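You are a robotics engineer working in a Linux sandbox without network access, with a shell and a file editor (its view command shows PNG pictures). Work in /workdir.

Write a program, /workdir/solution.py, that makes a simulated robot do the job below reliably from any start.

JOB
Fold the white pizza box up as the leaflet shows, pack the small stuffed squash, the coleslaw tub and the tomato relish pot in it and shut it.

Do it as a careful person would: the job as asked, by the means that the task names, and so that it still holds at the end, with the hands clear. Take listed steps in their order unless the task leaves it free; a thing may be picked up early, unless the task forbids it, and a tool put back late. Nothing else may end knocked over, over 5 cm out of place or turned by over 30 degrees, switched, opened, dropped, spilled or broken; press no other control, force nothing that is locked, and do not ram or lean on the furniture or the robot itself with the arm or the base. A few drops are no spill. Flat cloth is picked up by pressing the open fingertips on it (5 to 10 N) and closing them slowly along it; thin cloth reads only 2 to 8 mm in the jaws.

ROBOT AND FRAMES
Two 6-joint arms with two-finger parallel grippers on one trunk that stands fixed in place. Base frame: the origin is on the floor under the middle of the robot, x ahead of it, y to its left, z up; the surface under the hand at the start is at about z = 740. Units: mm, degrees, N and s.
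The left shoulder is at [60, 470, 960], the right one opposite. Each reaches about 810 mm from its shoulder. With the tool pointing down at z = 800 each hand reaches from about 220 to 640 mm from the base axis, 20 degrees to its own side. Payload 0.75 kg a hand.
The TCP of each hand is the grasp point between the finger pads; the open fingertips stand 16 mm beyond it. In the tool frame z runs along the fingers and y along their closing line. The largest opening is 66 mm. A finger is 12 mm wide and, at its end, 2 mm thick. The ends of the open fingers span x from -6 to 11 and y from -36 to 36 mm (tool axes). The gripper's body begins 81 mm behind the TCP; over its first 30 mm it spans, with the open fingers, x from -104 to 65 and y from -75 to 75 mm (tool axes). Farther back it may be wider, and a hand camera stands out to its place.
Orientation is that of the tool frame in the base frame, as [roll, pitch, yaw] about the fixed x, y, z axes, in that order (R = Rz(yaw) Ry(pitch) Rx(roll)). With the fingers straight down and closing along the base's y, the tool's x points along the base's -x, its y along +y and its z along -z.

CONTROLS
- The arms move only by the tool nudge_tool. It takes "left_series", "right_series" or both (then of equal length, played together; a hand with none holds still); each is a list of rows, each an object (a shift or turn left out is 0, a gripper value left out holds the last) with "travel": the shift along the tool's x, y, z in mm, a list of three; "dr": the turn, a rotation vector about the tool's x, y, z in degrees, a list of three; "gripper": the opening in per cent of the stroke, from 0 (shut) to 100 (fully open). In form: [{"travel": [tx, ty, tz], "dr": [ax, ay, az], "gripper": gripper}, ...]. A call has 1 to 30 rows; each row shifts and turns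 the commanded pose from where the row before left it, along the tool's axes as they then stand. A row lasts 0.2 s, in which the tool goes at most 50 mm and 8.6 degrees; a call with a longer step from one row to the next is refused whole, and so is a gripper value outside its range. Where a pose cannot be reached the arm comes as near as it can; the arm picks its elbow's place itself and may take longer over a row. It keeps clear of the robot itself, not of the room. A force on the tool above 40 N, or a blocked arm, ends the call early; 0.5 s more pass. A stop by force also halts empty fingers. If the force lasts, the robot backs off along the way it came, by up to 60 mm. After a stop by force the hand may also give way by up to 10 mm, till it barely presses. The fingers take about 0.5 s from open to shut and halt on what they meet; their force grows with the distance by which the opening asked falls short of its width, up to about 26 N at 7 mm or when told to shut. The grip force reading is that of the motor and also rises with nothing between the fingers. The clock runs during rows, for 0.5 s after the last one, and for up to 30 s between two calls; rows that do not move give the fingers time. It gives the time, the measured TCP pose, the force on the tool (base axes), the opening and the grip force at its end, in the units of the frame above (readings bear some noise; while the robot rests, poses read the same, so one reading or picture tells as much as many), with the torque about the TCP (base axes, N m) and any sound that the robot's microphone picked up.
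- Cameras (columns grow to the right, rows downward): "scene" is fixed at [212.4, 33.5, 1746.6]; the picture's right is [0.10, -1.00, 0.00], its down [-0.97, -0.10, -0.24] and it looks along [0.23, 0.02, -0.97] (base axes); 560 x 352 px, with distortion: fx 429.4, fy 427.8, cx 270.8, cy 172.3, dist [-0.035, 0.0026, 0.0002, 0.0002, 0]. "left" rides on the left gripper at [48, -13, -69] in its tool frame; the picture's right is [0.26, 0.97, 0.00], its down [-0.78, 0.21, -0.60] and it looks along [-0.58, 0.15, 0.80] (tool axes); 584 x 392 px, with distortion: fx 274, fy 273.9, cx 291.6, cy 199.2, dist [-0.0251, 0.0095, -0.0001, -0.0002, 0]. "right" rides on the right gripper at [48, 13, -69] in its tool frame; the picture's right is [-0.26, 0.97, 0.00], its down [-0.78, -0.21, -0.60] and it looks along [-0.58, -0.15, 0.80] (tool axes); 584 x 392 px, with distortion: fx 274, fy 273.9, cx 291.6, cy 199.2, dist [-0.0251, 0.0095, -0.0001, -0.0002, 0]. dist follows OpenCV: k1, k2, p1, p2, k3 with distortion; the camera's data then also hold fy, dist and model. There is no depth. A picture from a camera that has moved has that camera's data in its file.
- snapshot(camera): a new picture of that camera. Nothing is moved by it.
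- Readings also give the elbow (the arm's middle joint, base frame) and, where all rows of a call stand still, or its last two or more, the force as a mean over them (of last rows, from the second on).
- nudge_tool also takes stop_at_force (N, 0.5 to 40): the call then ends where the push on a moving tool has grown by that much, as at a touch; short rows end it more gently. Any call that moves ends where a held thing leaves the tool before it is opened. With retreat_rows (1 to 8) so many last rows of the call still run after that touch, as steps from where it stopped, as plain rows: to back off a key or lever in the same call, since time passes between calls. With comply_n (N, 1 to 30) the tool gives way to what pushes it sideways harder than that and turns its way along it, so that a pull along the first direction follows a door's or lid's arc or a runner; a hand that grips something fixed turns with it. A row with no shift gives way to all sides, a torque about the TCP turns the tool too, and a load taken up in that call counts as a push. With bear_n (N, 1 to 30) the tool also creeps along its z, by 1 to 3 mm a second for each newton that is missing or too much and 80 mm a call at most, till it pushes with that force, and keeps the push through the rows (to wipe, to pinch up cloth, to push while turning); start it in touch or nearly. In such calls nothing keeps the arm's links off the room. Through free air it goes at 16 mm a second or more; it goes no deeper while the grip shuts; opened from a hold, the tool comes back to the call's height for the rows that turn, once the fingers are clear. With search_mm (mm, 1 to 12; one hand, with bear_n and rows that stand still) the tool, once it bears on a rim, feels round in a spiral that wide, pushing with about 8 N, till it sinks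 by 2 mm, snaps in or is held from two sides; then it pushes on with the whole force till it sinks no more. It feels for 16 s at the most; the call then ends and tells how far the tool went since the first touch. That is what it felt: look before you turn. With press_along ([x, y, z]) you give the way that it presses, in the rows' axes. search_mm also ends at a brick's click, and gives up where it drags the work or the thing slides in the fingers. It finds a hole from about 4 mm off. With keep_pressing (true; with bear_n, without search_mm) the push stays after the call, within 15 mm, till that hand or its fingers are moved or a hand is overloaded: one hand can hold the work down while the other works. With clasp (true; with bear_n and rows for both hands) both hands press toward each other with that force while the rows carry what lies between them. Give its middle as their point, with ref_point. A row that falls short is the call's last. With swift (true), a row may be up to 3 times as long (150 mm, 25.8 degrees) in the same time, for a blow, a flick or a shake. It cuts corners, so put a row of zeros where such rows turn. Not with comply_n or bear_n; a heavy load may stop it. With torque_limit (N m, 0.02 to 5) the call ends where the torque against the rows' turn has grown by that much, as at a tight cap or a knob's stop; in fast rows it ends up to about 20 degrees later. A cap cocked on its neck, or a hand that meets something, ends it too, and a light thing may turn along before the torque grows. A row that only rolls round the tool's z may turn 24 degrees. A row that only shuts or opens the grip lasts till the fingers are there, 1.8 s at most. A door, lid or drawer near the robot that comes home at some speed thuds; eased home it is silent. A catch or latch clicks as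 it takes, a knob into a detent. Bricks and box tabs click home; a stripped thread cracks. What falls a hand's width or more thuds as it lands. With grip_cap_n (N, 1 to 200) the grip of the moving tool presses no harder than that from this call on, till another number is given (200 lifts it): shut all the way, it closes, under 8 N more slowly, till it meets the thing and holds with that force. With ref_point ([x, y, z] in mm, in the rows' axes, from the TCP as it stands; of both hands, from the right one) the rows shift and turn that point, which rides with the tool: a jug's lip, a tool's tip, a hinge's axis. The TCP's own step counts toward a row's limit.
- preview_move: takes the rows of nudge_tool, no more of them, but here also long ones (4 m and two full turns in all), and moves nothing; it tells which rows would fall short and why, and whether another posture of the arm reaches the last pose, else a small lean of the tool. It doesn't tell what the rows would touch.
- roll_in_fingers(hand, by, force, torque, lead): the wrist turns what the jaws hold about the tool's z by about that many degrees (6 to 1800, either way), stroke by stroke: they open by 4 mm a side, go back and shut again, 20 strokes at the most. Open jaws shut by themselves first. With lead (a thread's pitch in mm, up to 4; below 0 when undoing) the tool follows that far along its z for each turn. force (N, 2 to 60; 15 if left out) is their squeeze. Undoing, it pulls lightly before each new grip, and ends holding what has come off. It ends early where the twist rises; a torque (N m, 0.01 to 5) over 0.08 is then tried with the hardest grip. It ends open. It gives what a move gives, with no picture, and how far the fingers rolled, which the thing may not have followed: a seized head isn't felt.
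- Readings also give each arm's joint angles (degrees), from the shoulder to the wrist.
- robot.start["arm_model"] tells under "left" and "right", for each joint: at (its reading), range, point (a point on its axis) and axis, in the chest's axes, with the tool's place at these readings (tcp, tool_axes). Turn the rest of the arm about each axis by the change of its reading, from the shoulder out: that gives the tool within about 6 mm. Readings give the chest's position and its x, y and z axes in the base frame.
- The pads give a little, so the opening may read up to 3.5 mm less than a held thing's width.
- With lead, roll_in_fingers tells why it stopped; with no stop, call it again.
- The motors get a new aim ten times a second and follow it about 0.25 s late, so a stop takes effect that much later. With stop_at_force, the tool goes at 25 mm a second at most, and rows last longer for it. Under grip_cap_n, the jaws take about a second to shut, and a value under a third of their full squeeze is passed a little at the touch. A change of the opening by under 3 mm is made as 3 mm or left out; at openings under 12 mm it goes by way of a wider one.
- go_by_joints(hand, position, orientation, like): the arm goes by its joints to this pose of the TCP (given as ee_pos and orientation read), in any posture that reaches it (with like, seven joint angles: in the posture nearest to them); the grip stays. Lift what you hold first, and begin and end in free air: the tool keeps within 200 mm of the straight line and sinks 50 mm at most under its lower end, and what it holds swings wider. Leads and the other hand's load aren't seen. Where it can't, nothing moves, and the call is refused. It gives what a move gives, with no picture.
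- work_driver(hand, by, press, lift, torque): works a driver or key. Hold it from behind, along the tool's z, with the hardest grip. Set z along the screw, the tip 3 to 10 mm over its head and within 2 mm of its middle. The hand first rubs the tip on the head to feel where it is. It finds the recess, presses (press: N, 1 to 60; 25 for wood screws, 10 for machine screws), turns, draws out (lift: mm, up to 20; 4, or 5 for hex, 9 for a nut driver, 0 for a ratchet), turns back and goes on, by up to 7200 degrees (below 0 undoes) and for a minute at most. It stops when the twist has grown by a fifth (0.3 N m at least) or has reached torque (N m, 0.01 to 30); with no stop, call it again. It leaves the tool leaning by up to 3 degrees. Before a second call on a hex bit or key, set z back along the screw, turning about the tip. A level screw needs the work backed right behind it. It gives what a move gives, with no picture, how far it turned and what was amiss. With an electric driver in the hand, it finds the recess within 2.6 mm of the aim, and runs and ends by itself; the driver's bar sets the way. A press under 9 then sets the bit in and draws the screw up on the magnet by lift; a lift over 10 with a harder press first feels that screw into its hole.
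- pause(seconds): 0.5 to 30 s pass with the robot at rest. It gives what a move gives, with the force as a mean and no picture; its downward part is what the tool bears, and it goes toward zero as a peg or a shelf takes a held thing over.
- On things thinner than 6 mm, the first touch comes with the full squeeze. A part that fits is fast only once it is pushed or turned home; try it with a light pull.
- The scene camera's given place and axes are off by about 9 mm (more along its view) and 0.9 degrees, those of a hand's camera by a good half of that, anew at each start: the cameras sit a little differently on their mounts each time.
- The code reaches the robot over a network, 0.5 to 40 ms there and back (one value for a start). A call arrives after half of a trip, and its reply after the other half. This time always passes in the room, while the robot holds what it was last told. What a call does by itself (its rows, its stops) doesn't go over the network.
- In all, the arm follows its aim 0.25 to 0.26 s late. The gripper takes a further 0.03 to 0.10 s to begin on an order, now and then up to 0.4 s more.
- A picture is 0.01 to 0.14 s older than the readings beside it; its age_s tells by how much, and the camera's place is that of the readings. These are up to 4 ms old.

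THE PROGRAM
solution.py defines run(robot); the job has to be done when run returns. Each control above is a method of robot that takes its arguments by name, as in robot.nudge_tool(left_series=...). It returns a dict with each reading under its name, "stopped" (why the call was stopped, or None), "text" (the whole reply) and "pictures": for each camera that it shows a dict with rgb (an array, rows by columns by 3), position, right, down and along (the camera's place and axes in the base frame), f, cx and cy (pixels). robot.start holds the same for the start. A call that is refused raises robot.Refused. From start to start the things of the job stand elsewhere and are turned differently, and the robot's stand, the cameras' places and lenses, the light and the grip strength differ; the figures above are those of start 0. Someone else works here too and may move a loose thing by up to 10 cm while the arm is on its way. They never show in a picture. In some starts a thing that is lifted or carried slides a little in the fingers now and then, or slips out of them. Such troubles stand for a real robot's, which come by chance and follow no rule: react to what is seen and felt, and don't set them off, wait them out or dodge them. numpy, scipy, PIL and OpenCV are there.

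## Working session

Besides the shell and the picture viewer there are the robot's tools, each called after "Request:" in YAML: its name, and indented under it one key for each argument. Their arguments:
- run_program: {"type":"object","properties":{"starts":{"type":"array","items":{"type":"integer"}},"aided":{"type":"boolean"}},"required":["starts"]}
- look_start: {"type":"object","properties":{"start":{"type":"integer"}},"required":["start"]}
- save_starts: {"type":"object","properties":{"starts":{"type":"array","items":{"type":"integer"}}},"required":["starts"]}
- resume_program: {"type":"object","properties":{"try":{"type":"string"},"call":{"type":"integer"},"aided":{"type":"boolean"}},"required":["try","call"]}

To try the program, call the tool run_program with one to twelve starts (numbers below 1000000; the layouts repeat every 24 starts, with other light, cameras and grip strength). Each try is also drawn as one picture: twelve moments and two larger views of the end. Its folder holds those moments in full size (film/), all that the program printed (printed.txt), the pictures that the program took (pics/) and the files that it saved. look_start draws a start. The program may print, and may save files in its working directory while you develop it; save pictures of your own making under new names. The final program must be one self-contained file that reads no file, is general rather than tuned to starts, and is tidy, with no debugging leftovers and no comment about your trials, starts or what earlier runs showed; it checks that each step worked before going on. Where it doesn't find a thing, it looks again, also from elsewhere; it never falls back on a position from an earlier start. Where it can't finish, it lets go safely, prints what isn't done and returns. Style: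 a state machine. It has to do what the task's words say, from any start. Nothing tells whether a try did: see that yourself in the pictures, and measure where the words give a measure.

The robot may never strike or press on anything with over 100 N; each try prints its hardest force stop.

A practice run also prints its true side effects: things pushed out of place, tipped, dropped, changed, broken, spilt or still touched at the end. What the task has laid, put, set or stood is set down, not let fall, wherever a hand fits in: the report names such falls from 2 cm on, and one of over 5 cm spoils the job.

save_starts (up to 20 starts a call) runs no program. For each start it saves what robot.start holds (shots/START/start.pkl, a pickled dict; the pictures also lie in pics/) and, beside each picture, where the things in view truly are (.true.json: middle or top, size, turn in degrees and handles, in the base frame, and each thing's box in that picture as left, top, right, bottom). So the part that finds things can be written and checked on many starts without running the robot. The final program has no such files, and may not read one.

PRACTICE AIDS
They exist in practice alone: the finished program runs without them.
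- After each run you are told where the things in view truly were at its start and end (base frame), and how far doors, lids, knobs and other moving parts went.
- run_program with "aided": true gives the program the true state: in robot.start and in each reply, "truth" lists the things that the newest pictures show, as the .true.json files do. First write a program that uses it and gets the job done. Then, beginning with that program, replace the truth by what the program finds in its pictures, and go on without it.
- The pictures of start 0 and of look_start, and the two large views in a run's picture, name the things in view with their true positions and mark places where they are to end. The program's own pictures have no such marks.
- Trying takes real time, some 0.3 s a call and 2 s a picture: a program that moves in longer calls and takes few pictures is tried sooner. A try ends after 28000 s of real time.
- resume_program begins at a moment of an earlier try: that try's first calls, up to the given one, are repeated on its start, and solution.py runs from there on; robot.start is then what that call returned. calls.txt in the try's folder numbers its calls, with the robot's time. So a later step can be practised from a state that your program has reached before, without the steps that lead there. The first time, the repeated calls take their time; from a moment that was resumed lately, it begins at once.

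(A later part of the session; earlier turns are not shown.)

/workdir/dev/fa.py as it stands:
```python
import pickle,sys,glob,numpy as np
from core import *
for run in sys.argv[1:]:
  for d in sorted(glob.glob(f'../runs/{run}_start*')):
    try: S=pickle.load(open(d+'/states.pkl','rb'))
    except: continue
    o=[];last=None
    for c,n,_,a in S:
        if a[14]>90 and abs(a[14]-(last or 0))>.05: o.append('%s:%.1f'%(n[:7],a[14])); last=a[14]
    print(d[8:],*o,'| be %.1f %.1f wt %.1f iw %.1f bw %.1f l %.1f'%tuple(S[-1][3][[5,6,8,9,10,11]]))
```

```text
truly, at the start (base frame, mm): white pizza box middle [427.0, -46.0, 741.0], turned -160.0 degrees; small stuffed squash middle [555.0, 247.0, 768.0], turned -105.0 degrees; white pizza box inside top [427.0, -48.0, 743.0], turned -160.0 degrees; coleslaw tub middle [439.0, 277.0, 769.0], turned -105.0 degrees; tomato relish pot middle [365.0, 297.0, 765.0], turned -105.0 degrees; white pizza box right side middle [308.0, -90.0, 741.0], turned to 0.0 degrees (shut 90.0, open 0.0); white pizza box right front ear middle [269.0, 15.0, 741.0], turned to -0.0 degrees (shut 90.0, open 0.0); white pizza box right back ear middle [347.0, -194.0, 741.0], turned to 0.0 degrees (shut 90.0, open 0.0); white pizza box front wall middle [388.0, 58.0, 741.0], turned to -0.0 degrees (shut 90.0, open 0.0); white pizza box wall top middle [378.0, 84.0, 741.0], turned to -0.0 degrees (shut 90.0, open 0.0); cherry cheese board middle [483.0, 266.0, 745.0], turned -105.0 degrees; white pizza box inner wall middle [369.0, 110.0, 741.0], turned to -0.0 degrees (shut 90.0, open 0.0); white pizza box back wall middle [465.0, -151.0, 741.0], turned to -0.0 degrees (shut 90.0, open 0.0); white pizza box left front ear middle [506.0, 103.0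, 741.0], turned to -0.0 degrees (shut 90.0, open 0.0); white pizza box right lid wing middle [394.0, -294.0, 741.0], turned to 0.0 degrees (shut 90.0, open 0.0); white pizza box left side middle [545.0, -3.0, 741.0], turned to 0.0 degrees (shut 90.0, open 0.0)
truly, at the end (base frame, mm): white pizza box middle [441.0, -136.0, 741.0], turned 123.0 degrees; small stuffed squash middle [417.0, -98.0, 761.0], turned -56.0 degrees; white pizza box inside top [439.0, -136.0, 743.0], turned 123.0 degrees; coleslaw tub middle [484.0, -157.0, 762.0], turned 110.0 degrees; tomato relish pot middle [430.0, -189.0, 758.0], turned 122.0 degrees; checked napkin middle [603.0, -654.0, 760.0], its own corners [[695.0, -612.0, 741.0], [656.0, -704.0, 741.0], [617.0, -771.0, 756.0], [504.0, -533.0, 741.0]], 30% lying open; white pizza box left back ear middle [414.0, -241.0, 765.0], turned to 97.8 degrees (shut 90.0, open 0.0); cherry cheese board middle [483.0, 266.0, 745.0], turned -105.0 degrees; white pizza box left lid wing middle [492.0, -219.0, 768.0], turned to 88.0 degrees (shut 90.0, open 0.0); white pizza box left side middle [495.0, -221.0, 766.0], turned to 91.1 degrees (shut 90.0, open 0.0); white pizza box back wall middle [368.0, -182.0, 766.0], turned to 90.7 degrees (shut 90.0, open 0.0)
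truly, parts that move: white pizza box right side turns from 90 (shut) to 0 (open) degrees: 0 at the start, 0 to 144.1 on the way, 90.6 at the end; white pizza box right front ear turns from 90 (shut) to 0 (open) degrees: -0 at the start, -17.8 to 125.4 on the way, 89.6 at the end; white pizza box right back ear turns from 90 (shut) to 0 (open) degrees: 0 at the start, -18.1 to 172 on the way, 97.3 at the end; white pizza box front wall turns from 90 (shut) to 0 (open) degrees: -0 at the start, -0.2 to 90.5 on the way, 89.5 at the end; white pizza box wall top turns from 90 (shut) to 0 (open) degrees: -0 at the start, -0 to 143.4 on the way, 83.3 at the end; white pizza box inner wall turns from 90 (shut) to 0 (open) degrees: -0 at the start, -2.4 to 102.9 on the way, 95.8 at the end; white pizza box back wall turns from 90 (shut) to 0 (open) degrees: -0 at the start, -0.3 to 90.8 on the way, 90.7 at the end; white pizza box left front ear turns from 90 (shut) to 0 (open) degrees: -0 at the start, -28.9 to 122.1 on the way, 89.6 at the end

start 116: the program ran to its end; ended at 1004 s after 618 calls; force stops 1, the hardest at 40 N; side effects: none; picture: runs/108_start116/film.png
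truly, at the start (base frame, mm): white pizza box middle [437.0, -44.0, 741.0], turned 169.0 degrees; small stuffed squash middle [580.0, 238.0, 768.0], turned -88.0 degrees; white pizza box inside top [436.0, -46.0, 743.0], turned 169.0 degrees; coleslaw tub middle [460.0, 233.0, 769.0], turned -88.0 degrees; tomato relish pot middle [383.0, 230.0, 765.0], turned -88.0 degrees; cherry cheese board middle [505.0, 235.0, 745.0], turned -88.0 degrees; white pizza box inner wall middle [468.0, 119.0, 741.0], turned to -0.0 degrees (shut 90.0, open 0.0); white pizza box right side middle [313.0, -20.0, 741.0], turned to -0.0 degrees (shut 90.0, open 0.0); white pizza box wall top middle [463.0, 92.0, 741.0], turned to -0.0 degrees (shut 90.0, open 0.0); white pizza box right back ear middle [292.0, -129.0, 741.0], turned to 0.0 degrees (shut 90.0, open 0.0); white pizza box right front ear middle [334.0, 90.0, 741.0], turned to -0.0 degrees (shut 90.0, open 0.0); white pizza box front wall middle [458.0, 65.0, 741.0], turned to -0.0 degrees (shut 90.0, open 0.0); white pizza box back wall middle [415.0, -154.0, 741.0], turned to -0.0 degrees (shut 90.0, open 0.0); white pizza box right lid wing middle [281.0, -239.0, 741.0], turned to 0.0 degrees (shut 90.0, open 0.0); white pizza box left front ear middle [582.0, 42.0, 741.0], turned to -0.0 degrees (shut 90.0, open 0.0); white pizza box lid middle [395.0, -258.0, 741.0], turned to -0.0 degrees (shut 90.0, open 0.0)
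truly, at the end (base frame, mm): white pizza box middle [430.0, -134.0, 741.0], turned 122.0 degrees; small stuffed squash middle [399.0, -98.0, 761.0], turned 120.0 degrees; white pizza box inside top [428.0, -135.0, 743.0], turned 122.0 degrees; coleslaw tub middle [476.0, -152.0, 762.0], turned 155.0 degrees; tomato relish pot middle [418.0, -185.0, 758.0], turned -120.0 degrees; white pizza box left back ear middle [400.0, -239.0, 765.0], turned to 94.9 degrees (shut 90.0, open 0.0); white pizza box left side middle [483.0, -220.0, 766.0], turned to 91.2 degrees (shut 90.0, open 0.0); cherry cheese board middle [505.0, 235.0, 745.0], turned -88.0 degrees; checked napkin middle [653.0, -705.0, 760.0], its own corners [[745.0, -662.0, 741.0], [706.0, -754.0, 741.0], [667.0, -821.0, 756.0], [554.0, -583.0, 741.0]], 30% lying open; white pizza box back wall middle [356.0, -180.0, 766.0], turned to 90.5 degrees (shut 90.0, open 0.0)
truly, parts that move: white pizza box inner wall turns from 90 (shut) to 0 (open) degrees: -0 at the start, -2.5 to 96.9 on the way, 84.2 at the end; white pizza box right side turns from 90 (shut) to 0 (open) degrees: -0 at the start, -0 to 146.8 on the way, 90.8 at the end; white pizza box wall top turns from 90 (shut) to 0 (open) degrees: -0 at the start, -0 to 150.1 on the way, 94.9 at the end; white pizza box right back ear turns from 90 (shut) to 0 (open) degrees: 0 at the start, -25.1 to 168.6 on the way, 95.7 at the end; white pizza box right front ear turns from 90 (shut) to 0 (open) degrees: -0 at the start, -24.8 to 123.3 on the way, 89.6 at the end; white pizza box front wall turns from 90 (shut) to 0 (open) degrees: -0 at the start, -0.2 to 90.5 on the way, 89.4 at the end; white pizza box back wall turns from 90 (shut) to 0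 (open) degrees: -0 at the start, -0.5 to 90.7 on the way, 90.5 at the end; white pizza box right lid wing turns from 90 (shut) to 0 (open) degrees: 0 at the start, 0 to 93.2 on the way, 88 at the end

start 119: the program ran to its end; ended at 1054 s after 647 calls; force stops 0; side effects: none; picture: runs/108_start119/film.png
truly, at the start (base frame, mm): white pizza box middle [456.0, -148.0, 741.0], turned -172.0 degrees; small stuffed squash middle [536.0, 212.0, 768.0], turned -82.0 degrees; white pizza box inside top [456.0, -149.0, 743.0], turned -172.0 degrees; coleslaw tub middle [418.0, 194.0, 769.0], turned -82.0 degrees; tomato relish pot middle [341.0, 183.0, 765.0], turned -82.0 degrees; cherry cheese board middle [462.0, 201.0, 745.0], turned -82.0 degrees; white pizza box inner wall middle [434.0, 18.0, 741.0], turned to -0.0 degrees (shut 90.0, open 0.0); white pizza box wall top middle [437.0, -10.0, 741.0], turned to -0.0 degrees (shut 90.0, open 0.0); white pizza box right front ear middle [316.0, -53.0, 741.0], turned to -0.0 degrees (shut 90.0, open 0.0); white pizza box front wall middle [441.0, -37.0, 741.0], turned to -0.0 degrees (shut 90.0, open 0.0); white pizza box right side middle [330.0, -164.0, 741.0], turned to 0.0 degrees (shut 90.0, open 0.0); white pizza box left front ear middle [566.0, -20.0, 741.0], turned to -0.0 degrees (shut 90.0, open 0.0); white pizza box right back ear middle [345.0, -274.0, 741.0], turned to 0.0 degrees (shut 90.0, open 0.0); white pizza box back wall middle [470.0, -258.0, 741.0], turned to -0.0 degrees (shut 90.0, open 0.0); white pizza box left side middle [581.0, -131.0, 741.0], turned to 0.0 degrees (shut 90.0, open 0.0)
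truly, at the end (base frame, mm): white pizza box middle [426.0, -137.0, 741.0], turned 116.0 degrees; small stuffed squash middle [401.0, -103.0, 761.0], turned 117.0 degrees; white pizza box inside top [424.0, -138.0, 743.0], turned 116.0 degrees; coleslaw tub middle [469.0, -164.0, 762.0], turned 138.0 degrees; tomato relish pot middle [405.0, -195.0, 758.0], turned -176.0 degrees; white pizza box left back ear middle [386.0, -238.0, 765.0], turned to 95.0 degrees (shut 90.0, open 0.0); white pizza box left side middle [470.0, -227.0, 766.0], turned to 91.2 degrees (shut 90.0, open 0.0); white pizza box back wall middle [348.0, -175.0, 766.0], turned to 89.7 degrees (shut 90.0, open 0.0); cherry cheese board middle [462.0, 201.0, 745.0], turned -82.0 degrees
truly, parts that move: white pizza box inner wall turns from 90 (shut) to 0 (open) degrees: -0 at the start, -2.2 to 108.2 on the way, 97.3 at the end; white pizza box wall top turns from 90 (shut) to 0 (open) degrees: -0 at the start, -0.1 to 141.9 on the way, 81.7 at the end; white pizza box right front ear turns from 90 (shut) to 0 (open) degrees: -0 at the start, -27.7 to 121.8 on the way, 89.6 at the end; white pizza box front wall turns from 90 (shut) to 0 (open) degrees: -0 at the start, -0.2 to 90.4 on the way, 89.5 at the end; white pizza box right side turns from 90 (shut) to 0 (open) degrees: 0 at the start, 0 to 147.8 on the way, 91.2 at the end; white pizza box left front ear turns from 90 (shut) to 0 (open) degrees: -0 at the start, -29.2 to 121.4 on the way, 89.6 at the end; white pizza box right back ear turns from 90 (shut) to 0 (open) degrees: 0 at the start, -27.8 to 172 on the way, 98.9 at the end; white pizza box back wall turns from 90 (shut) to 0 (open) degrees: -0 at the start, -0.5 to 90.7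 on the way, 89.7 at the end
```

```bash
cd /workdir; python3 sum.py 108 | cut -c1-2600; cd dev; python3 fa.py 108
```

```text
97  SURVEY|0  SIDES|18 >D406,-193,11 fs 18|39 fs 38|53 fs 73|67 fs 87|83 >S483,-203,-42 ns 17|107 ns 32|123 ns 70|137 ns 86|151  EARS|151 Orb|160 Orb|169 Orb|178 >S435,-254,38 Orb|195  ROLL|195 wt 1 "the card did not come up"|210 wt 1 "the card did not come up"|223 wt 1 1 1[est -4] "the card did not come up"|236 wt 1[est -4] 1[est -4] 1[est -5] "the card did not come up"|251 wt 1[est -6] 1[est -5] 15[est 8]|265 wt 15[est 8] 15[est 8] 23[est 17]|280 wt 23[est 16] 23[est 17] 28[est 23]|294 wt 28[est 23] 28[est 22] 45[est 40]|309 wt 45[est 40] 45[est 39] 76[est 71] 76[est 71] 76[est 71]|329  FRONT|329 fw 17|343 fw 28|357  FRONT|357 fw ? 48  FRONT|378 >S432,-203,31 ? Loc <click, click>  EARS|422 Sec|433 Sec|442  FLAPS|442 fl 20|457 fl 64|473 fl 100|489 >S533,-60,-17 nw 19|512 nw 51|527 fwg 20|542 fwg 53|558  LID|558 >S425,-80,-17 Rai|610  PACK|610 re:.00(2,-4) co:.00(2,-5) sq:.73(-1,-12) >S409,-25,-6 Pac re:.25(3,-5)|634 Pac co:.25(4,-6)|645 sq:.36(-77,-9) "the squash is not where it was"|648 sq:.62(35,-15) sq:.33(-208,-41) sq:.51(-10,12) sq:.25(-191,-36) sq:.39(-210,-62) sq:.39(-210,-85) sq:.16(45,-706) "some of the food is not to be seen"|663 sq:.74(-1,-12) sq:.78(-1,-8)|676 Pac sq:.99(0,-6)|689  LID|691 >S420,-127,-67 Cla 31 31 81 81|731  LID|731 Pre 92  HANDS|739 "PRINT The box is folded, packed and shut" 
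  END call 740 t 1174 cpu 68 ns=90 fs=91 nfe=90 ffe=90 nbe=98 fbe=97 fw=90 wt=82 iw=97 bw=90 l=92 nw=88 fwg=88 fl=100
99  SURVEY|0  SIDES|18 fs 16|32 fs 36|46 fs Sh 73|61 fs 87|77 >S452,-249,-31 ns 16|103 ns 34|117 ns 72|132 ns 87|146  EARS|146 Orb|155 Orb|164 Orb|175 Orb|186  ROLL|186 >S459,-209,39 wt 1 "the card did not come up"|210 wt 16 16|226 wt 16 24|240 wt 24 Sh 43|253 wt 43 80 80|270  FRONT|270 fw 15|285 fw nfe=71[est 83] 31|301  FRONT|301 fw nfe=71[est 83] ? 51  FRONT|320 Loc Sh <click, click>  EARS|353 Sec|364 Sec|374  FLAPS|374 >S454,-88,-3 fwg 20|398 fwg 20 51|416 nw 18|431 nw 50|447 fl 20|462 fl 64|477 fl 100|492  LID|492 Rai|532  PACK|532 re:.00(0,-4) co:.00(0,-3) sq:.76(2,-6) >S368,-17,-5 Pac re:.25(2,-3)|556 Pac co:.25(2,-2)|569 Pac sq:.99(-2,-4) Sh "the squash did not stay in the fingers"|578 sq:.78(-2,-9) Pac sq:.62(9,1) "the squash is not where it was"|583 sq:.64(-12,-9) Pac sq:.37(-0,-36) "the squash is not where it was"|588 sq:.61(36,-50) sq:.31(-106,-4) sq:.36(29,-29) sq:.38(-47,-0) sq:.35(18,-46) sq:.36(16,-67) sq:.15(200,-730) "some of the food is not to be seen"|603 sq:.78(0,-9) Pac sq:.54(16,-1) "the squash is not where it was"|608 sq:.71(-8,-8) Pac sq:.33(34,-63) "the squash is not where it was"|613 sq:.62(36,-50) sq:.30(-104,-4) sq:.35(10,-33) sq:.38(-49,-0) sq:.36(16,-46) sq:.36(16,-68) sq:.00(-537,-260) "some of the food is not to be seen"|628 sq:.78(-2,-9) Pac sq:.60(9,-4) "the squash is not where it was"|633 sq:.63(-12,-9) Pac sq:.34(10,-43) "the squash is not where it was"|638 sq:.61(36,-50) sq:.30(-108,-5) sq:.37(29,-29) sq:.38(-47,0) sq:.35(17,-46) sq:.33(-147,-62) sq:.15(206,-739) "some of the food is not to be seen"|653 sq:.78(-2,-9) Pac sq:.64(3,-3)|667  LID|669 >S402,-120,-55 ? Cla 30 30 80|711  LID|711 Pre 95  HANDS|723 "PRINT The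 box is folded, packed and shut" 
  END call 724 t 1165 cpu 66 ns=90 fs=91 nfe=90 ffe=90 nbe=98 fbe=90 fw=89 wt=93 iw=86 bw=88 l=95 nw=88 fwg=88 fl=102
100  SURVEY|0  SIDES|18 ns 17|33 ns 33|48 ns 70|64 ns 87|79 fs 16|94 fs 30|110 fs 69|126 fs 87|142  EARS|142 Orb|153 Orb|163 Orb|174 >S327,-177,3 Orb|193  ROLL|193 wt 14|208 wt 14 27|224 wt 27 42|239 wt 42 78 78|258  FRONT|258 fw 17|273 fw 30|290  FRONT|290 fw ? 49  FRONT|311 >S320,-125,23 Loc Sh <click, click>  EARS|351 Sec|361 Sec|371  FLAPS|371 fl 21|385 fl 66|401 fl 100|417 >S461,-71,-27 fwg 20|441 fwg 20 52|455 >S463,17,-6 nw 19|478 nw 46|495  LID|495 >S415,-89,-7 Rai|548  PACK|548 re:.00(0,0) co:.00(-0,0) sq:.82(-3,-2) Pac re:.18(-1,-1)|563 Pac co:.25(-4,-1)|577 Pac sq:.99(-6,-1)|590  LID|592 >S380,-130,-55 Cla 31 31 bw=90[est 50] 81[est 35] 81|635  LID|635 Pre ? 92  HANDS|647 "PRINT The box is folded, packed and shut" 
  END call 648 t 1045 cpu 63 ns=90 fs=91 nfe=90 ffe=90 nbe=91 fbe=91 fw=90 wt=82 iw=97 bw=89 l=92 nw=88 fwg=88 fl=100
102  SURVEY|0  SIDES|18 fs 15|32 fs 36|46 fs 73|61 fs 88|77 >S440,-222,-28 ns 15|100 ns 31|114 ns 68|128 ns 86|143  EARS|143 Orb|152 Orb|161 Orb|172 Orb|182  ROLL|182 >S391,-206,12 wt 15|205 wt 15 25|219 wt 25 42|232 wt 42 80 80|251  FRONT|251 fw 14|265 fw 30|279  FRONT|279 fw 50  FRONT|300 Loc Sh Sh <click, click>  EARS|330 Sec|339 Sec|348  FLAPS|348 fl 20|363 fl 70|378 fl 100|393 >S363,-287,42 fwg S40 20|418 fwg 52|433 nw 21|448 nw 21 40|462 nw 52|476  LID|476 >S353,-147,-7 Rai|525  PACK|525 re:.00(-1,-2) co:.00(-2,-1) sq:.76(-3,-3) Pac re:.18(-0,1)|540 Pac co:.20(-2,-1)|553 Pac sq:.85(-6,-2)|567  LID|569 >S393,-129,-56 Cla 32 32 81|609  LID|609 Pre ERR(-2.5,-11.7,0.1) 91  HANDS|617 "PRINT The box is folded, packed and shut" 
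  END call 618 t 1028 cpu 53 ns=91 fs=91 nfe=90 ffe=90 nbe=97 fbe=97 fw=89 wt=90 iw=89 bw=90 l=91 nw=88 fwg=88 fl=100
104  SURVEY|0  SIDES|18 >D361,-169,30 fs 15|40 fs 37|54 >D475,-404,28 >D362,-198,22 >D362,-194,22 fs 74|91 >S360,-142,-7 fs 88|114 >S411,-246,-5 ns 15|136 ns 36|150 ns 74|164 ns 86|178  EARS|178 Orb|187 Orb|196 >S360,-268,25 Orb|213 >S387,-124,-7 Orb ns=85[est 97]|231  ROLL|231 >S376,-184,15 ns=85[est 97] wt ns=85[est 96] 16|253 wt ns=85[est 95] 16 ns=85[est 95] 30|267 wt ns=85[est 95] 30 78 78|286  FRONT|286 fw nfe=71[est 84] 16|300 fw nfe=71[est 84] ? nfe=71[est 84] 28|314  FRONT|314 fw nfe=71[est 84] ? 50  FRONT|334 Loc Sh <click, click> nfe=79[est 89]  EARS|365 Sec nfe=79[est 89]|374 Sec|383  FLAPS|383 fl 20|398 fl 65|413 fl 100|427 >S357,-343,35 nw 20|451 nw 52|465 fwg 22|480 fwg 51|495  LID|495 >S354,-144,-6 Rai|543  PACK|543 re:.00(0,2) co:.00(0,0) sq:.88(-5,0) Pac co:.24(1,2)|557 >S360,-49,14 wt=89[est 79] Pac re:.24(3,0)|581 Pac sq:.99(0,-1)|593  LID|595 >S364,-153,-67 wt=91[est 81] Cla wt=91[est 81] 31 31 wt=91[est 81] 81|635  LID|635 Pre ? wt=91[est 81] 92  HANDS|646 "PRINT The box is folded, packed and shut" 
  END call 647 t 1101 cpu 68 ns=91 fs=91 nfe=90 ffe=90 nbe=98 fbe=96 fw=89 wt=91 iw=88 bw=90 l=92 nw=88 fwg=88 fl=100
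105  SURVEY|0  SIDES|18 ns 14|33 ns 36|47 ns 73|61 ns 85|75 >S369,-197,-4 fs 15|99 fs 36|114 fs 73|129 fs 88|144  EARS|144 Orb|154 Orb|165 >S437,-229,-26 Orb|183 Orb|193  ROLL|193 >S376,-248,4 wt 15 15|220 wt 25|236 wt 25 25 40|250 wt 40 74 74|267  FRONT|267 fw 15|281 fw 26|296  FRONT|296 fw 48  FRONT|317 Loc Sh Sh <click, click>  EARS|336 Sec|345 Sec|354  FLAPS|354 fl 20|369 fl 68|384 fl 100|399 >S339,-427,24 nw 20|424 nw 20 52|440 >S458,-142,-37 fwg 20|463 fwg 49|479  LID|479 >S344,-142,-6 Rai bw=86[est 48]|527  PACK|527 re:.99(0,0) co:.00(0,-1) sq:.80(-3,0) Pac!22 re:.17(1,2)|541 Pac co:.24(2,1)|554 Pac sq:.82(-4,-1)|568  LID|570 >S364,-170,-67 Cla 31 31 81|609  LID|609 Pre 92  HANDS|618 "PRINT The box is folded, packed and shut" 
  END call 619 t 1006 cpu 59 ns=91 fs=91 nfe=90 ffe=90 nbe=95 fbe=96 fw=89 wt=87 iw=92 bw=90 l=92 nw=88 fwg=88 fl=100
109  SURVEY|0  SIDES|18 >D375,-189,23 ns 14|39 ns 35|53 ns 72|69 ns 88|84 >S391,-131,0 fs 15|107 fs 34|122 fs 73|137 fs 88|152  EARS|152 Orb|162 Orb|171 Orb|182 >S394,-207,42 Orb|200  ROLL|200 wt 16|215 wt 16 26|230 wt 26 42|245 wt 42 78 78|263  FRONT|263 fw 17|277 fw ? nfe=71[est 83] 31|293  FRONT|293 fw nfe=71[est 83] ? 50  FRONT|314 Loc Sh <click, click>  EARS|345 Sec|355 Sec|365  FLAPS|365 fl 21|381 >S452,-69,-11 fl 68|406 fl 88|420 fl 102|435 fwg 20|449 fwg 53|466 nw 20|480 nw S43 50|496  LID|496 Rai bw=86[est 48]|538  PACK|538 re:.00(0,-2) co:.00(0,-2) sq:.77(-2,-5) >S365,-48,-10 Pac re:.18(2,0)|562 Pac co:.25(0,-1)|575 Pac sq:.00(-2,-1)|588  LID|590 >S409,-146,-61 Cla 31 31 80 80|632  LID|632 Pre 92  HANDS|643 "PRINT The box is folded, packed and shut" 
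  END call 644 t 1052 cpu 63 ns=89 fs=91 nfe=90 ffe=90 nbe=90 fbe=90 fw=90 wt=82 iw=97 bw=90 l=92 nw=88 fwg=88 fl=101
111  SURVEY|0  SIDES|18 >D366,-187,20 fs 16|40 fs 38|54 fs 75|70 fs S40 75 "the card did not come up"|83 fs 88|99 >S442,-192,-26 ns 15|122 ns 36|137 ns 73|151 ns 86|165  EARS|165 Orb|176 Orb|187 Orb|198 >S390,-194,44 Orb|217  ROLL|217 wt 1 "the card did not come up"|232 wt 16 16|250 wt 16 28|264 wt 28 44|278 wt 44 82 82|296  FRONT|296 fw 14|311 fw S40 26|325  FRONT|325 fw Sh 48  FRONT|344 >S407,-146,41 ? Loc <click, click>  EARS|386 Sec|397 Sec|408  FLAPS|408 >S450,-71,-8 fwg 20|433 fwg 46|448 nw 20|463 nw 50|479 fl 21|493 fl 65|509 fl 100|524  LID|524 Rai|568  PACK|568 re:.00(2,-4) co:.00(2,-4) sq:.76(-2,-6) >S378,-19,-18 Pac re:.25(-0,-2)|592 Pac co:.19(-1,-3)|604 Pac sq:.99(-3,-5)|617  LID|619 >S429,-140,-59 Cla 30 30 80 80|661  LID|661 Pre 92  HANDS|671 "PRINT The box is folded, packed and shut" 
  END call 672 t 1048 cpu 58 ns=91 fs=91 nfe=90 ffe=90 nbe=97 fbe=98 fw=90 wt=83 iw=96 bw=91 l=92 nw=88 fwg=88 fl=100
113  SURVEY|0  SIDES|18 >D380,-211,13 >D364,-203,9 fs 16|46 fs 31|60 fs 70|75 fs 87|90 >S420,-184,-14 ns 14|116 ns 34|132 ns 71|146 ns 87|160  EARS|160 Orb|169 Orb|180 Orb|190 >S393,-211,37 Orb|208  ROLL|208 wt 16|222 wt 16 23|238 wt 23 36|251 wt 36 77 77|270  FRONT|270 fw 17|284 fw 23|298  FRONT|298 fw 49  FRONT|318 Loc <click, click>  EARS|350 Sec|359 Sec|369  FLAPS|369 fl 20|383 fl 64|398 fl 100|414 >S372,-262,35 ? nw 20|442 nw 53|464 fwg 20|479 fwg 46|495  LID|495 >S369,-143,-5 ? Rai wt=92[est 82]|549  PACK|549 re:.99(2,-6) co:.00(3,-7) sq:.79(9,-4) >S360,-60,5 wt=93[est 82] Pac re:.20(6,-7) wt=93[est 82]|572 Pac co:.86(7,-4) wt=93[est 82]|584 Pac sq:.99(9,-6) wt=93[est 82]|596  LID|598 >S394,-142,-65 wt=93[est 82] Cla wt=93[est 82] 30 wt=93[est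 82] 30 wt=94[est 82] 82 wt=94[est 82] 82|641  LID|641 Pre wt=94[est 82] 91  HANDS|651 "PRINT The box is folded, packed and shut" 
  END call 652 t 1082 cpu 69 ns=91 fs=91 nfe=90 ffe=90 nbe=97 fbe=98 fw=89 wt=94 iw=86 bw=90 l=91 nw=88 fwg=88 fl=100
116  SURVEY|0  SIDES|18 >D424,-219,-10 fs 15|40 fs 38|54 fs 74|70 fs 88|86 >S462,-249,-34 ns 13|110 ns 35|125 ns 73|140 ns 87|154  EARS|154 Orb|165 Orb|176 Orb S40|185 Orb|194  ROLL|194 >S475,-167,36 wt 16|216 wt 16 25|230 wt 25 44|245 wt 44 82 82|263  FRONT|263 fw nfe=70[est 89] 13|278 fw nfe=70[est 89] ? nfe=70[est 90] 30|292  FRONT|292 fw nfe=70[est 90] ? nfe=77[est 90] 48  FRONT|313 Loc nfe=77[est 90] Sh <click, click>  EARS|333 Sec|343 Sec|354  FLAPS|354 >S455,-87,3 fwg 19|378 fwg 53|394 nw 19|409 nw 51|425 fl 20|439 fl 68|456 fl 100|471  LID|471 Rai wt=95[est 85]|511  PACK|511 re:.99(-3,1) co:.00(-4,2) sq:.84(2,7) >S403,-13,3 wt=95[est 85] Pac re:.84(-1,-0) "the relish pot is not quite where it was"|525 Pac re:.96(-3,-1) wt=95[est 85]|536 Pac co:.25(-0,2) wt=95[est 85]|548 Pac sq:.99(-5,6) wt=95[est 85]|560  LID|562 >S426,-133,-57 wt=95[est 85] ? wt=95[est 85] Cla 29 wt=95[est 85] 29 wt=95[est 85] 82 wt=95[est 85] 82|607  LID|607 Pre wt=95[est 85] 92  HANDS|617 "PRINT The box is folded, packed and shut" 
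  END call 618 t 1004 cpu 68 ns=91 fs=91 nfe=90 ffe=90 nbe=96 fbe=95 fw=89 wt=95 iw=84 bw=90 l=92 nw=88 fwg=88 fl=100
118  SURVEY|0  SIDES|18 fs!16 17|33 >D318,-266,-2 S40 fs!18 35|56 fs!18 72|70 >S320,-298,-2 fs!16 S40 73 "the card did not come up"|90 fs!17 87|104 >D400,-235,-3 S40 S40 >D402,-388,-1 ns!6 18|135 ns!6 36|148 ns!6 72|162 ns!6 88|176  EARS|176 >S379,-252,-1 >S354,-293,8 >S307,-289,8 Orb|211 >S357,-286,8 >S394,-242,-3 Orb!24|237 >S379,-245,-13 >S306,-346,7 Orb!22|262 >S371,-246,-13 Orb!16 S40|280  ROLL|280 wt 15|294 wt 15 26|309 wt 26 44 44|324 wt 44 82 82|343  FRONT|343 fw 15|357 fw 28|371  FRONT|371 fw ? nfe=76[est 62] 48  FRONT|392 >S364,-240,-1 ? nfe=84[est 62] Loc nfe=84[est 62] Sh <click, click>  EARS|434 Sec|443 Sec|452  FLAPS|452 fl 20|468 fl 66|483 fl 100|498 >S339,-411,18 ? nw 19|524 nw ? 47|539 fwg 20|553 fwg ? 52|568  LID|568 >S321,-172,-1 Rai bw=87[est 46]|619  PACK|619 re:.00(-5,-0) co:.00(-6,0) sq:.82(-10,0) Pac!20 re:.06(-5,3)|632 Pac co:.25(-5,3)|645 Pac sq:.89(-4,2)|659  LID|661 >S327,-195,-72 ? ? Cla!19 32 32 bw=90[est 50] 81[est 35] 81|709  LID|709 Pre 92  HANDS|719 "PRINT The box is folded, packed and shut" 
  END call 720 t 1194 cpu 80 ns=90 fs=91 nfe=90 ffe=90 nbe=90 fbe=90 fw=89 wt=88 iw=91 bw=89 l=92 nw=88 fwg=88 fl=100
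119  SURVEY|0  SIDES|18 >D407,-206,8 fs 17|39 fs 39|56 fs 73|70 fs 88|86 >S477,-188,-37 ns 14|110 ns 36|125 ns 72|139 ns 88|155  EARS|155 Orb|165 Orb|174 Orb|185 >S407,-293,-6 Orb|202  ROLL|202 wt 16|216 wt 16 28|230 wt 28 Sh 46[est 40]|244 wt 46[est 40] 46[est 40] 79[est 74] 79[est 74]|262  FRONT|262 fw 16|276 fw 28|290  FRONT|290 fw ? Sh 48  FRONT|308 >S413,-272,-5 Loc Sh <click, click>  EARS|351 Sec|362 Sec|371  FLAPS|371 fl 19|386 fl Sh 56|402 fl 101|416 >S435,-47,-24 fwg 20|439 fwg 51|454 >S532,-66,-14 nw 20|478 nw 50|494  LID|494 >S441,-85,5 Rai|546  PACK|546 re:.00(-2,-2) co:.00(-2,-1) sq:.78(-6,-4) >S403,-31,5 Pac re:.00(0,1) "the relish pot is not quite where it was"|560 Pac re:.25(0,-1)|571 Pac co:.25(-3,-1)|584 Pac sq:.99(-5,-1)|597  LID|599 >S417,-135,-66 Cla 31 31 82|637  LID|637 Pre 93  HANDS|646 "PRINT The box is folded, packed and shut" 
  END call 647 t 1054 cpu 62 ns=91 fs=91 nfe=90 ffe=90 nbe=99 fbe=95 fw=90 wt=82 iw=97 bw=90 l=93 nw=88 fwg=88 fl=100
108_start100 bend_fl:100.3 bend_fl:100.2 raise_l:100.8 tuck_li:100.2 clear_h:100.1 | be 91.0 91.3 wt 82.5 iw 96.6 bw 88.6 l 91.7
108_start102 bend_fl:100.5 bend_fl:100.4 bend_fl:100.3 raise_l:101.0 tuck_li:100.3 clear_h:100.2 | be 97.3 96.6 wt 90.3 iw 88.9 bw 89.9 l 90.9
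108_start104 bend_fl:100.5 bend_fl:100.4 raise_l:101.0 tuck_li:100.4 clear_h:100.3 | be 98.3 95.7 wt 91.0 iw 88.1 bw 89.7 l 91.7
108_start105 bend_fl:100.4 bend_fl:100.3 bend_fl:100.2 raise_l:100.9 tuck_li:100.3 clear_h:100.2 | be 95.4 95.9 wt 87.2 iw 91.9 bw 89.6 l 91.7
108_start109 bend_fl:101.6 bend_fl:101.5 raise_l:102.0 tuck_li:101.4 clear_h:101.3 | be 89.6 90.0 wt 82.1 iw 97.0 bw 89.9 l 91.5
108_start111 bend_fl:100.4 raise_l:100.9 tuck_li:100.3 clear_h:100.2 | be 97.3 97.8 wt 83.3 iw 95.8 bw 90.7 l 91.9
108_start113 bend_fl:100.4 bend_fl:100.3 raise_l:100.9 tuck_li:100.3 clear_h:100.2 | be 97.3 97.9 wt 93.5 iw 85.7 bw 90.3 l 91.3
108_start116 bend_fl:100.5 raise_l:101.0 tuck_li:100.4 clear_h:100.3 | be 95.7 94.9 wt 94.9 iw 84.2 bw 90.5 l 92.0
108_start118 bend_fl:100.4 bend_fl:100.3 bend_fl:100.2 raise_l:100.8 tuck_li:100.2 clear_h:100.1 | be 90.5 90.5 wt 87.9 iw 91.3 bw 88.8 l 91.7
108_start119 bend_fl:100.7 bend_fl:100.6 raise_l:101.2 tuck_li:100.5 | be 98.9 95.0 wt 81.7 iw 97.3 bw 89.7 l 92.9
108_start97 bend_fl:100.4 bend_fl:100.3 raise_l:100.9 tuck_li:100.2 clear_h:100.1 | be 97.8 97.2 wt 82.2 iw 96.9 bw 90.3 l 91.6
108_start99 bend_fl:100.4 raise_l:100.9 tuck_li:100.3 clear_h:101.8 | be 98.0 89.5 wt 92.7 iw 86.5 bw 87.7 l 94.9
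```

```bash
cd /workdir; cat src/i_pack.py; sed -n '/^class Food/,$p' src/d_see.py | head -150
```

```text
# ---------------------------------------------------------------- packing

class Food(NamedTuple):
    name: str
    width: float
    length: float
    height: float
    spots: tuple  # its place in the box, and the one that it takes if the other round food is at the back
    likely: float  # the least score of a sighting

    @property
    def oblong(self):
        return self.length > self.width

    def beside(self, packed):
        """The food in its place beside those that are packed, in the box's frame."""
        second = any(not item.food.oblong and item.foot[1] < 0 for item in packed.values())
        return Item(self, vec(*self.spots[-second], CARD), 90)


FOODS = [Food("relish pot", 42, 42, 30, ((42, -42), (42, 34)), .73), Food("coleslaw tub", 56, 56, 38, ((42, -36), (42, 24)), .73),
         Food("squash", 55, 123, 37, ((-44, -7),), .62)]


class Item(NamedTuple):
    """A food where it stands: the middle of its foot, and the heading of its length."""
    food: Food
    foot: np.ndarray
    heading: float = 0
    score: float = 0

    def body(self):
        """Points round its top."""
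        rim = Spotter.ROUND * vec(self.food.length, self.food.width, 0) / 2
        return self.foot + Z * self.food.height + rim @ about(2, self.heading).T

    def seated(self, level):
        return self._replace(foot=vec(*self.foot[:2], level))


class Spotter:
    """Finds a food by its rim: a pale lid on something darker, or yellow flesh on something less yellow."""

    ROUND = np.column_stack([cosd(np.arange(0, 360, 9)), sind(np.arange(0, 360, 9)), np.zeros(40)])
    # By how much a side faces the camera, how far below the top its silhouette runs.
    RIM, BELLY = ((-.1, .2), (0, 6)), ((.05, .4), (7.5, 17))
    POWER = .16

    def __init__(self, view, food):
        self.view, self.food = view, food
        red, green, blue = cv2.split(view.colour)
        pale = (blue > .78 * red) & (view.green < .9) & (blue > 40)
        yellow = (np.minimum(green, .8 * red) - blue) / (red + green + blue + 15)
        self.filling = ((blue < .55 * red) & (view.green < 0) if food.oblong else pale).astype("f4")
        self.tone = np.clip(yellow / .06, 0, 5) if food.oblong else (
            np.log((blue + 15) / np.sqrt(red + 15)) / .18 - .6 * np.clip(view.green, 0, 2))

    def outline(self, feet, headings, every=1):
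        """Points of the silhouette and their outward normals; on the camera's side it runs below the rim."""
        half, spins, power = vec(self.food.length, self.food.width, 2) / 2, about(2, -headings), self.POWER * self.food.oblong
        signs, sizes = np.sign(self.ROUND[::every]), np.abs(self.ROUND[::every])
        points, normals = (signs * sizes ** (1 - power) * half) @ spins, unit(signs * sizes ** (1 + power) / half) @ spins
        points = feet[:, None] + points + Z * self.food.height
        sight = self.view.eye - points
        facing = (normals * sight).sum(-1, keepdims=True) / np.maximum(sight[..., 2:], 1)
        return points - Z * np.interp(facing, *(self.BELLY if self.food.oblong else self.RIM)), normals

    def scores(self, feet, headings, slack, every=1):
        view = self.view
        points, normals = self.outline(feet, headings, every)
        slack = max(slack, 1.3 * norm(feet[0] - view.eye) / view.focal[0])
        inner, outer = (view.pixels(points + normals * step) for step in (-slack, slack))
        step = np.tanh(view.sample(self.tone, inner) - view.sample(self.tone, outer))
        seen = 1 - view.sample(view.covered, inner)
        middle = points.mean(1, keepdims=True)
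        filled = view.sample(self.filling, view.pixels(middle + .72 * (points - middle)))
        if not self.food.oblong:
            below = points[..., 2] < feet[:, 2:] + self.food.height - 4
            step = step - .8 * below * view.sample(self.filling, outer)
        return ((step - .6 * (1 - filled)) * seen + .15 * (1 - seen)).mean(1)

    def best(self, middle, reach, shunned=(), box=None):
        """The likeliest place within some reach of a point, away from the shunned ones and not behind the box."""
        view, food = self.view, self.food
        feet = middle + 4 * np.array([(x, y, 0) for x in range(-reach // 4, reach // 4 + 1) for y in range(-reach // 4, reach // 4 + 1)])
        for point in shunned:
            feet = feet[norm((feet - point)[:, :2]) > 25]
        tops = view.pixels(feet[:, None] + Z * food.height + self.ROUND[::7] * food.width / 4)
        feet = feet[view.sample(self.filling, tops).mean(1) > .7]
        if box and len(feet):
            sights = feet + Z * food.height - view.eye
            feet = feet[SHEET.shades(box.frames(), view.eye, unit(sights))[0] > norm(sights)]
        if not len(feet):
            return Item(food, NOWHERE)
        headings = np.arange(0, 180, 10 if food.oblong else 180)
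        scores = np.array([self.scores(feet, np.full(len(feet), heading), 4, 2) for heading in headings])
        items = []
        for _ in range(3):
            heading, foot = np.unravel_index(scores.argmax(), scores.shape)
            items.append(self.refine(feet[foot], headings[heading]))
            scores[:, norm(feet - feet[foot]) < 20] = -1
        return max(items, key=lambda item: item.score)

    def refine(self, foot, heading):
        """Climb to the best fit; from near by, the size also tells how far off it is."""
        sight = unit(foot + Z * self.food.height - self.view.eye)
        free = [X, Y, 2 * sight * (norm(foot - self.view.eye) < 350)]
        moves = np.array(list(itertools.product(*[(0, -1, 1)] * 3, (0, -1, 1) if self.food.oblong else (0,))))
        for pitch in (3, 3, 2, 2, 1.5, 1.5, 1, 1, 1, .5, .5):
            feet, headings = foot + pitch * moves[:, :3] @ free, heading + pitch * moves[:, 3]
            scores = self.scores(feet, headings, max(pitch, 1.2))
            best = np.argmax(scores - .01 * np.maximum(np.abs(feet[:, 2] - TABLE - BOARD / 2) - BOARD, 0))
            foot, heading = feet[best], headings[best]
        return Item(self.food, foot, heading, self.scores(feet, headings, 2.5)[best])


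class Grip(NamedTuple):
    """How a hand stands to hold a food: the camera's heading, the lean toward it, and the lean to the side."""
    side: int
    heading: float
    tilt: float
    roll: float = 0

    def way(self, item, back=0, up=0):
        axes = turn(vec(cosd(self.heading), sind(self.heading), 0) * self.roll) @ lean(self.heading, self.tilt)
        tcp = item.foot + Z * (item.food.height - 7 + up) - back * axes[:, 2]
        return Way(tcp + axes @ fingertip(0, 0), axes)

    def lookout(self, item):
        way = self.way(item, 42 + .27 * item.food.length)
        return way.shifted(way.axes[:, 0] * .24 * item.food.length)

    def awkwardness(self):
        return .35 * self.tilt + .6 * abs(self.roll)


class Pick(Step):
    """Take a food from above."""
    CARRY, SQUEEZE = 62, 5.5

    def __init__(self, item, pick):
        self.item, self.pick, self.side = item, pick, pick.side

    @staticmethod
    def least_gap(work):
        """The gap to keep between the hand and other things; it is given up if there is no way otherwise."""
        return np.clip(8 - 3 * work.setbacks, -4, 5)

    @classmethod
    def grips(cls, work, item):
        """For each hand and lean, the best way to take a food where it stands, and the room it leaves."""
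        others = np.vstack([work.box.centre + outline_of(work.box, 2) @ work.box.axes.T,
                            *(other.body() for other in work.items.values() if other.food != item.food)])
        rolls = (0, 9, -9, 18, -18) if item.food.oblong else (0,)
        for (side, hand), tilt, roll in itertools.product(work.hands.items(), (0, 14, 21, 27, 38), rolls):
            bearing = atand(*(item.foot - SHOULDER[side])[1::-1])
            headings = item.heading + vec(0, 180) if item.food.oblong else bearing + vec(0, 20, -20, 45, -45, 75, -75)
            rooms = []
            for grip in (Grip(side, heading, tilt, roll) for heading in headings):
                ways = [grip.lookout(item), grip.way(item), grip.way(item, up=cls.CARRY)]
                room = min(work.room.leeway(hand, ways, Places(NOWHERE[None], vec(0)), low=False)[0], AMPLE - grip.awkwardness())
                if room > 5 and gap(ways[1], others) > cls.least_gap(work):
                    rooms.append((grip, room))
            if rooms:
                yield max(rooms, key=lambda pair: pair[1])

    def aim(self, work, hand):
        """Look at the food from just above, and correct the grip."""
        food = self.item.food
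        work.travel(hand, self.pick.lookout(self.item), self.CARRY + 30 if hand is work.left else work.ceiling())
        seen = work.spot(hand, self.item)
        if not seen:
            work.doubt(self.item)
            raise Setback(f"the {food.name} is not where it was")
        spin = (seen.heading - self.item.heading + 90) % 180 - 90 if food.oblong else 0
        if norm((seen.foot - self.item.foot)[:2]) > 20 or abs(spin) > 10:
            raise Setback(f"the {food.name} is not quite where it was")
        self.item, self.pick = seen, self.pick._replace(heading=self.pick.heading + spin)

    def take(self, work, hand):
        """Close on the food gently."""
        food, grasp = self.item.food, self.pick.way(self.item)
        work.home_in(hand, [self.pick.way(self.item, 36)])
        work.glide(hand, [grasp], step=12)
        work.move(hand, [grasp._replace(grip=0)] * 9, grip_cap_n=self.SQUEEZE + 1.5 * (not food.oblong))
        if abs(hand.opening - food.width + 2) > 6:
            raise Setback(f"the {food.name} is not between the fingers")

    def carry(self, work, hand, ways, **options):
        width = hand.opening
        if not work.move(hand, [way._replace(width=width, grip=0) for way in ways], free=True, **options) or hand.opening < width - 6:
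            work.lose(self.item.food)
            raise Setback(f"the {self.item.food.name} did not stay in the fingers")

    def set_down(self, work, hand, way):
        """Lower the food to where the hand stands at this waypoint, and let go of it."""
        self.carry(work, hand, [way.shifted(Z * up) for up in (7, 1)], step=5)
        work.move(hand, [way.shifted(Z)] * 3)


class Fetch(Pick):
    """Move a food that no hand can pack from where it stands to where the packed ones stood."""

    @classmethod
    def option(cls, work, item):
        astray = work.vacated and norm((np.mean(work.vacated, 0) - item.foot)[:2]) > 40
        grips = list(cls.grips(work, item)) if astray else []
        return grips and cls(item, max(grips, key=lambda pair: pair[1] - .5 * abs(pair[0].roll))[0])

    def carry_out(self, work):
        hand = work.hands[self.side]
        self.aim(work, hand)
        self.take(work, hand)
        shift = (np.mean(work.vacated, 0) - self.item.foot) * [1, 1, 0]
        if self.item.food.oblong:
            along = about(2, self.item.heading) @ X
            shift = along * np.clip(shift @ along, -135, 135)
        moved = self.item._replace(foot=self.item.foot + shift)
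        self.carry(work, hand, [self.pick.way(item, up=16) for item in (self.item, moved)], step=15)
        self.set_down(work, hand, self.pick.way(moved))
        work.items[moved.food] = moved
        work.glide(hand, [self.pick.way(moved, *off) for off in ((0, 30), (30, self.CARRY))], step=20)


class Pack(Pick):
    """Carry a food level just over the walls and set it down in its place."""

    def __init__(self, item, pick, packed, place, room):
        super().__init__(item, pick)
        self.packed, self.place, self.room = packed, place, room
        self.keys = {pick.side: [place.way(packed, up=up) for up in (self.CARRY, 0)]}

    @classmethod
    def options(cls, work, item):
        obstacles = np.vstack([outline_of(work.box, 1), *(other.body() for other in work.packed.values())])
        packed, options = item.food.beside(work.packed), []
        for pick, room in cls.grips(work, item):
            for heading in (90, -90) if item.food.oblong else range(-170, 181, 20):
                place = pick._replace(heading=heading)
                ways = [place.way(packed, *off) for off in ((0, 0), (0, 30), (30, cls.CARRY))]
                if min(gap(way, obstacles) for way in ways) > cls.least_gap(work) + 1:
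                    options.append(cls(item, pick, packed, place, room))
        return options

    def spin(self, yaw):
        return wrap(self.place.heading + yaw - self.pick.heading)

    def margin(self, work, places):
        start, end = self.pick.way(self.item, up=self.CARRY), self.keys[self.side][0]
        shares = vec(0, .33, .67, 1)
        tcps = start.tcp() + shares[:, None] * (places.at([end.tcp()]) - start.tcp())
        axes = about(2, shares * self.spin(places.yaws)[:, None]) @ start.axes
        return np.minimum(np.minimum(super().margin(work, places), work.hands[self.side].spare(tcps, axes)), self.room)

    def over(self, box, share):
        """A waypoint on the way from where the food stood to its place."""
        start, end = self.item.seated(TABLE + CARD), box.at(*self.packed.foot)
        return self.pick._replace(heading=self.pick.heading + share * self.spin(box.yaw)).way(
            start._replace(foot=start.foot + share * (end - start.foot)), up=self.CARRY)

    def carry_out(self, work):
        hand, food, aimed = work.hands[self.side], self.item.food, work.box
        self.aim(work, hand)
        self.take(work, hand)
        self.carry(work, hand, [self.over(aimed, share) for share in (0, .2, .4)], step=20)
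        if work.moved_meanwhile() and self.margin(work, Places.of(work.box))[0] < 0:
            self.carry(work, hand, [self.over(aimed, .2), self.over(aimed, 0), self.pick.way(self.item, up=14)], step=15)
            self.set_down(work, hand, self.pick.way(self.item))
            raise Setback("the box was not where it had been")
        there = self.place.way(self.packed).placed(work.box)
        self.carry(work, hand, [*(self.over(work.box, share) for share in (.6, .8, 1)), there.shifted(Z * 14)], step=15)
        self.set_down(work, hand, there)
        work.packed[food] = self.packed
        work.vacated.append(work.items.pop(food).foot)
        work.glide(hand, work.placed([self.place.way(self.packed, *off) for off in ((0, 30), (30, self.CARRY))]), step=20)
```

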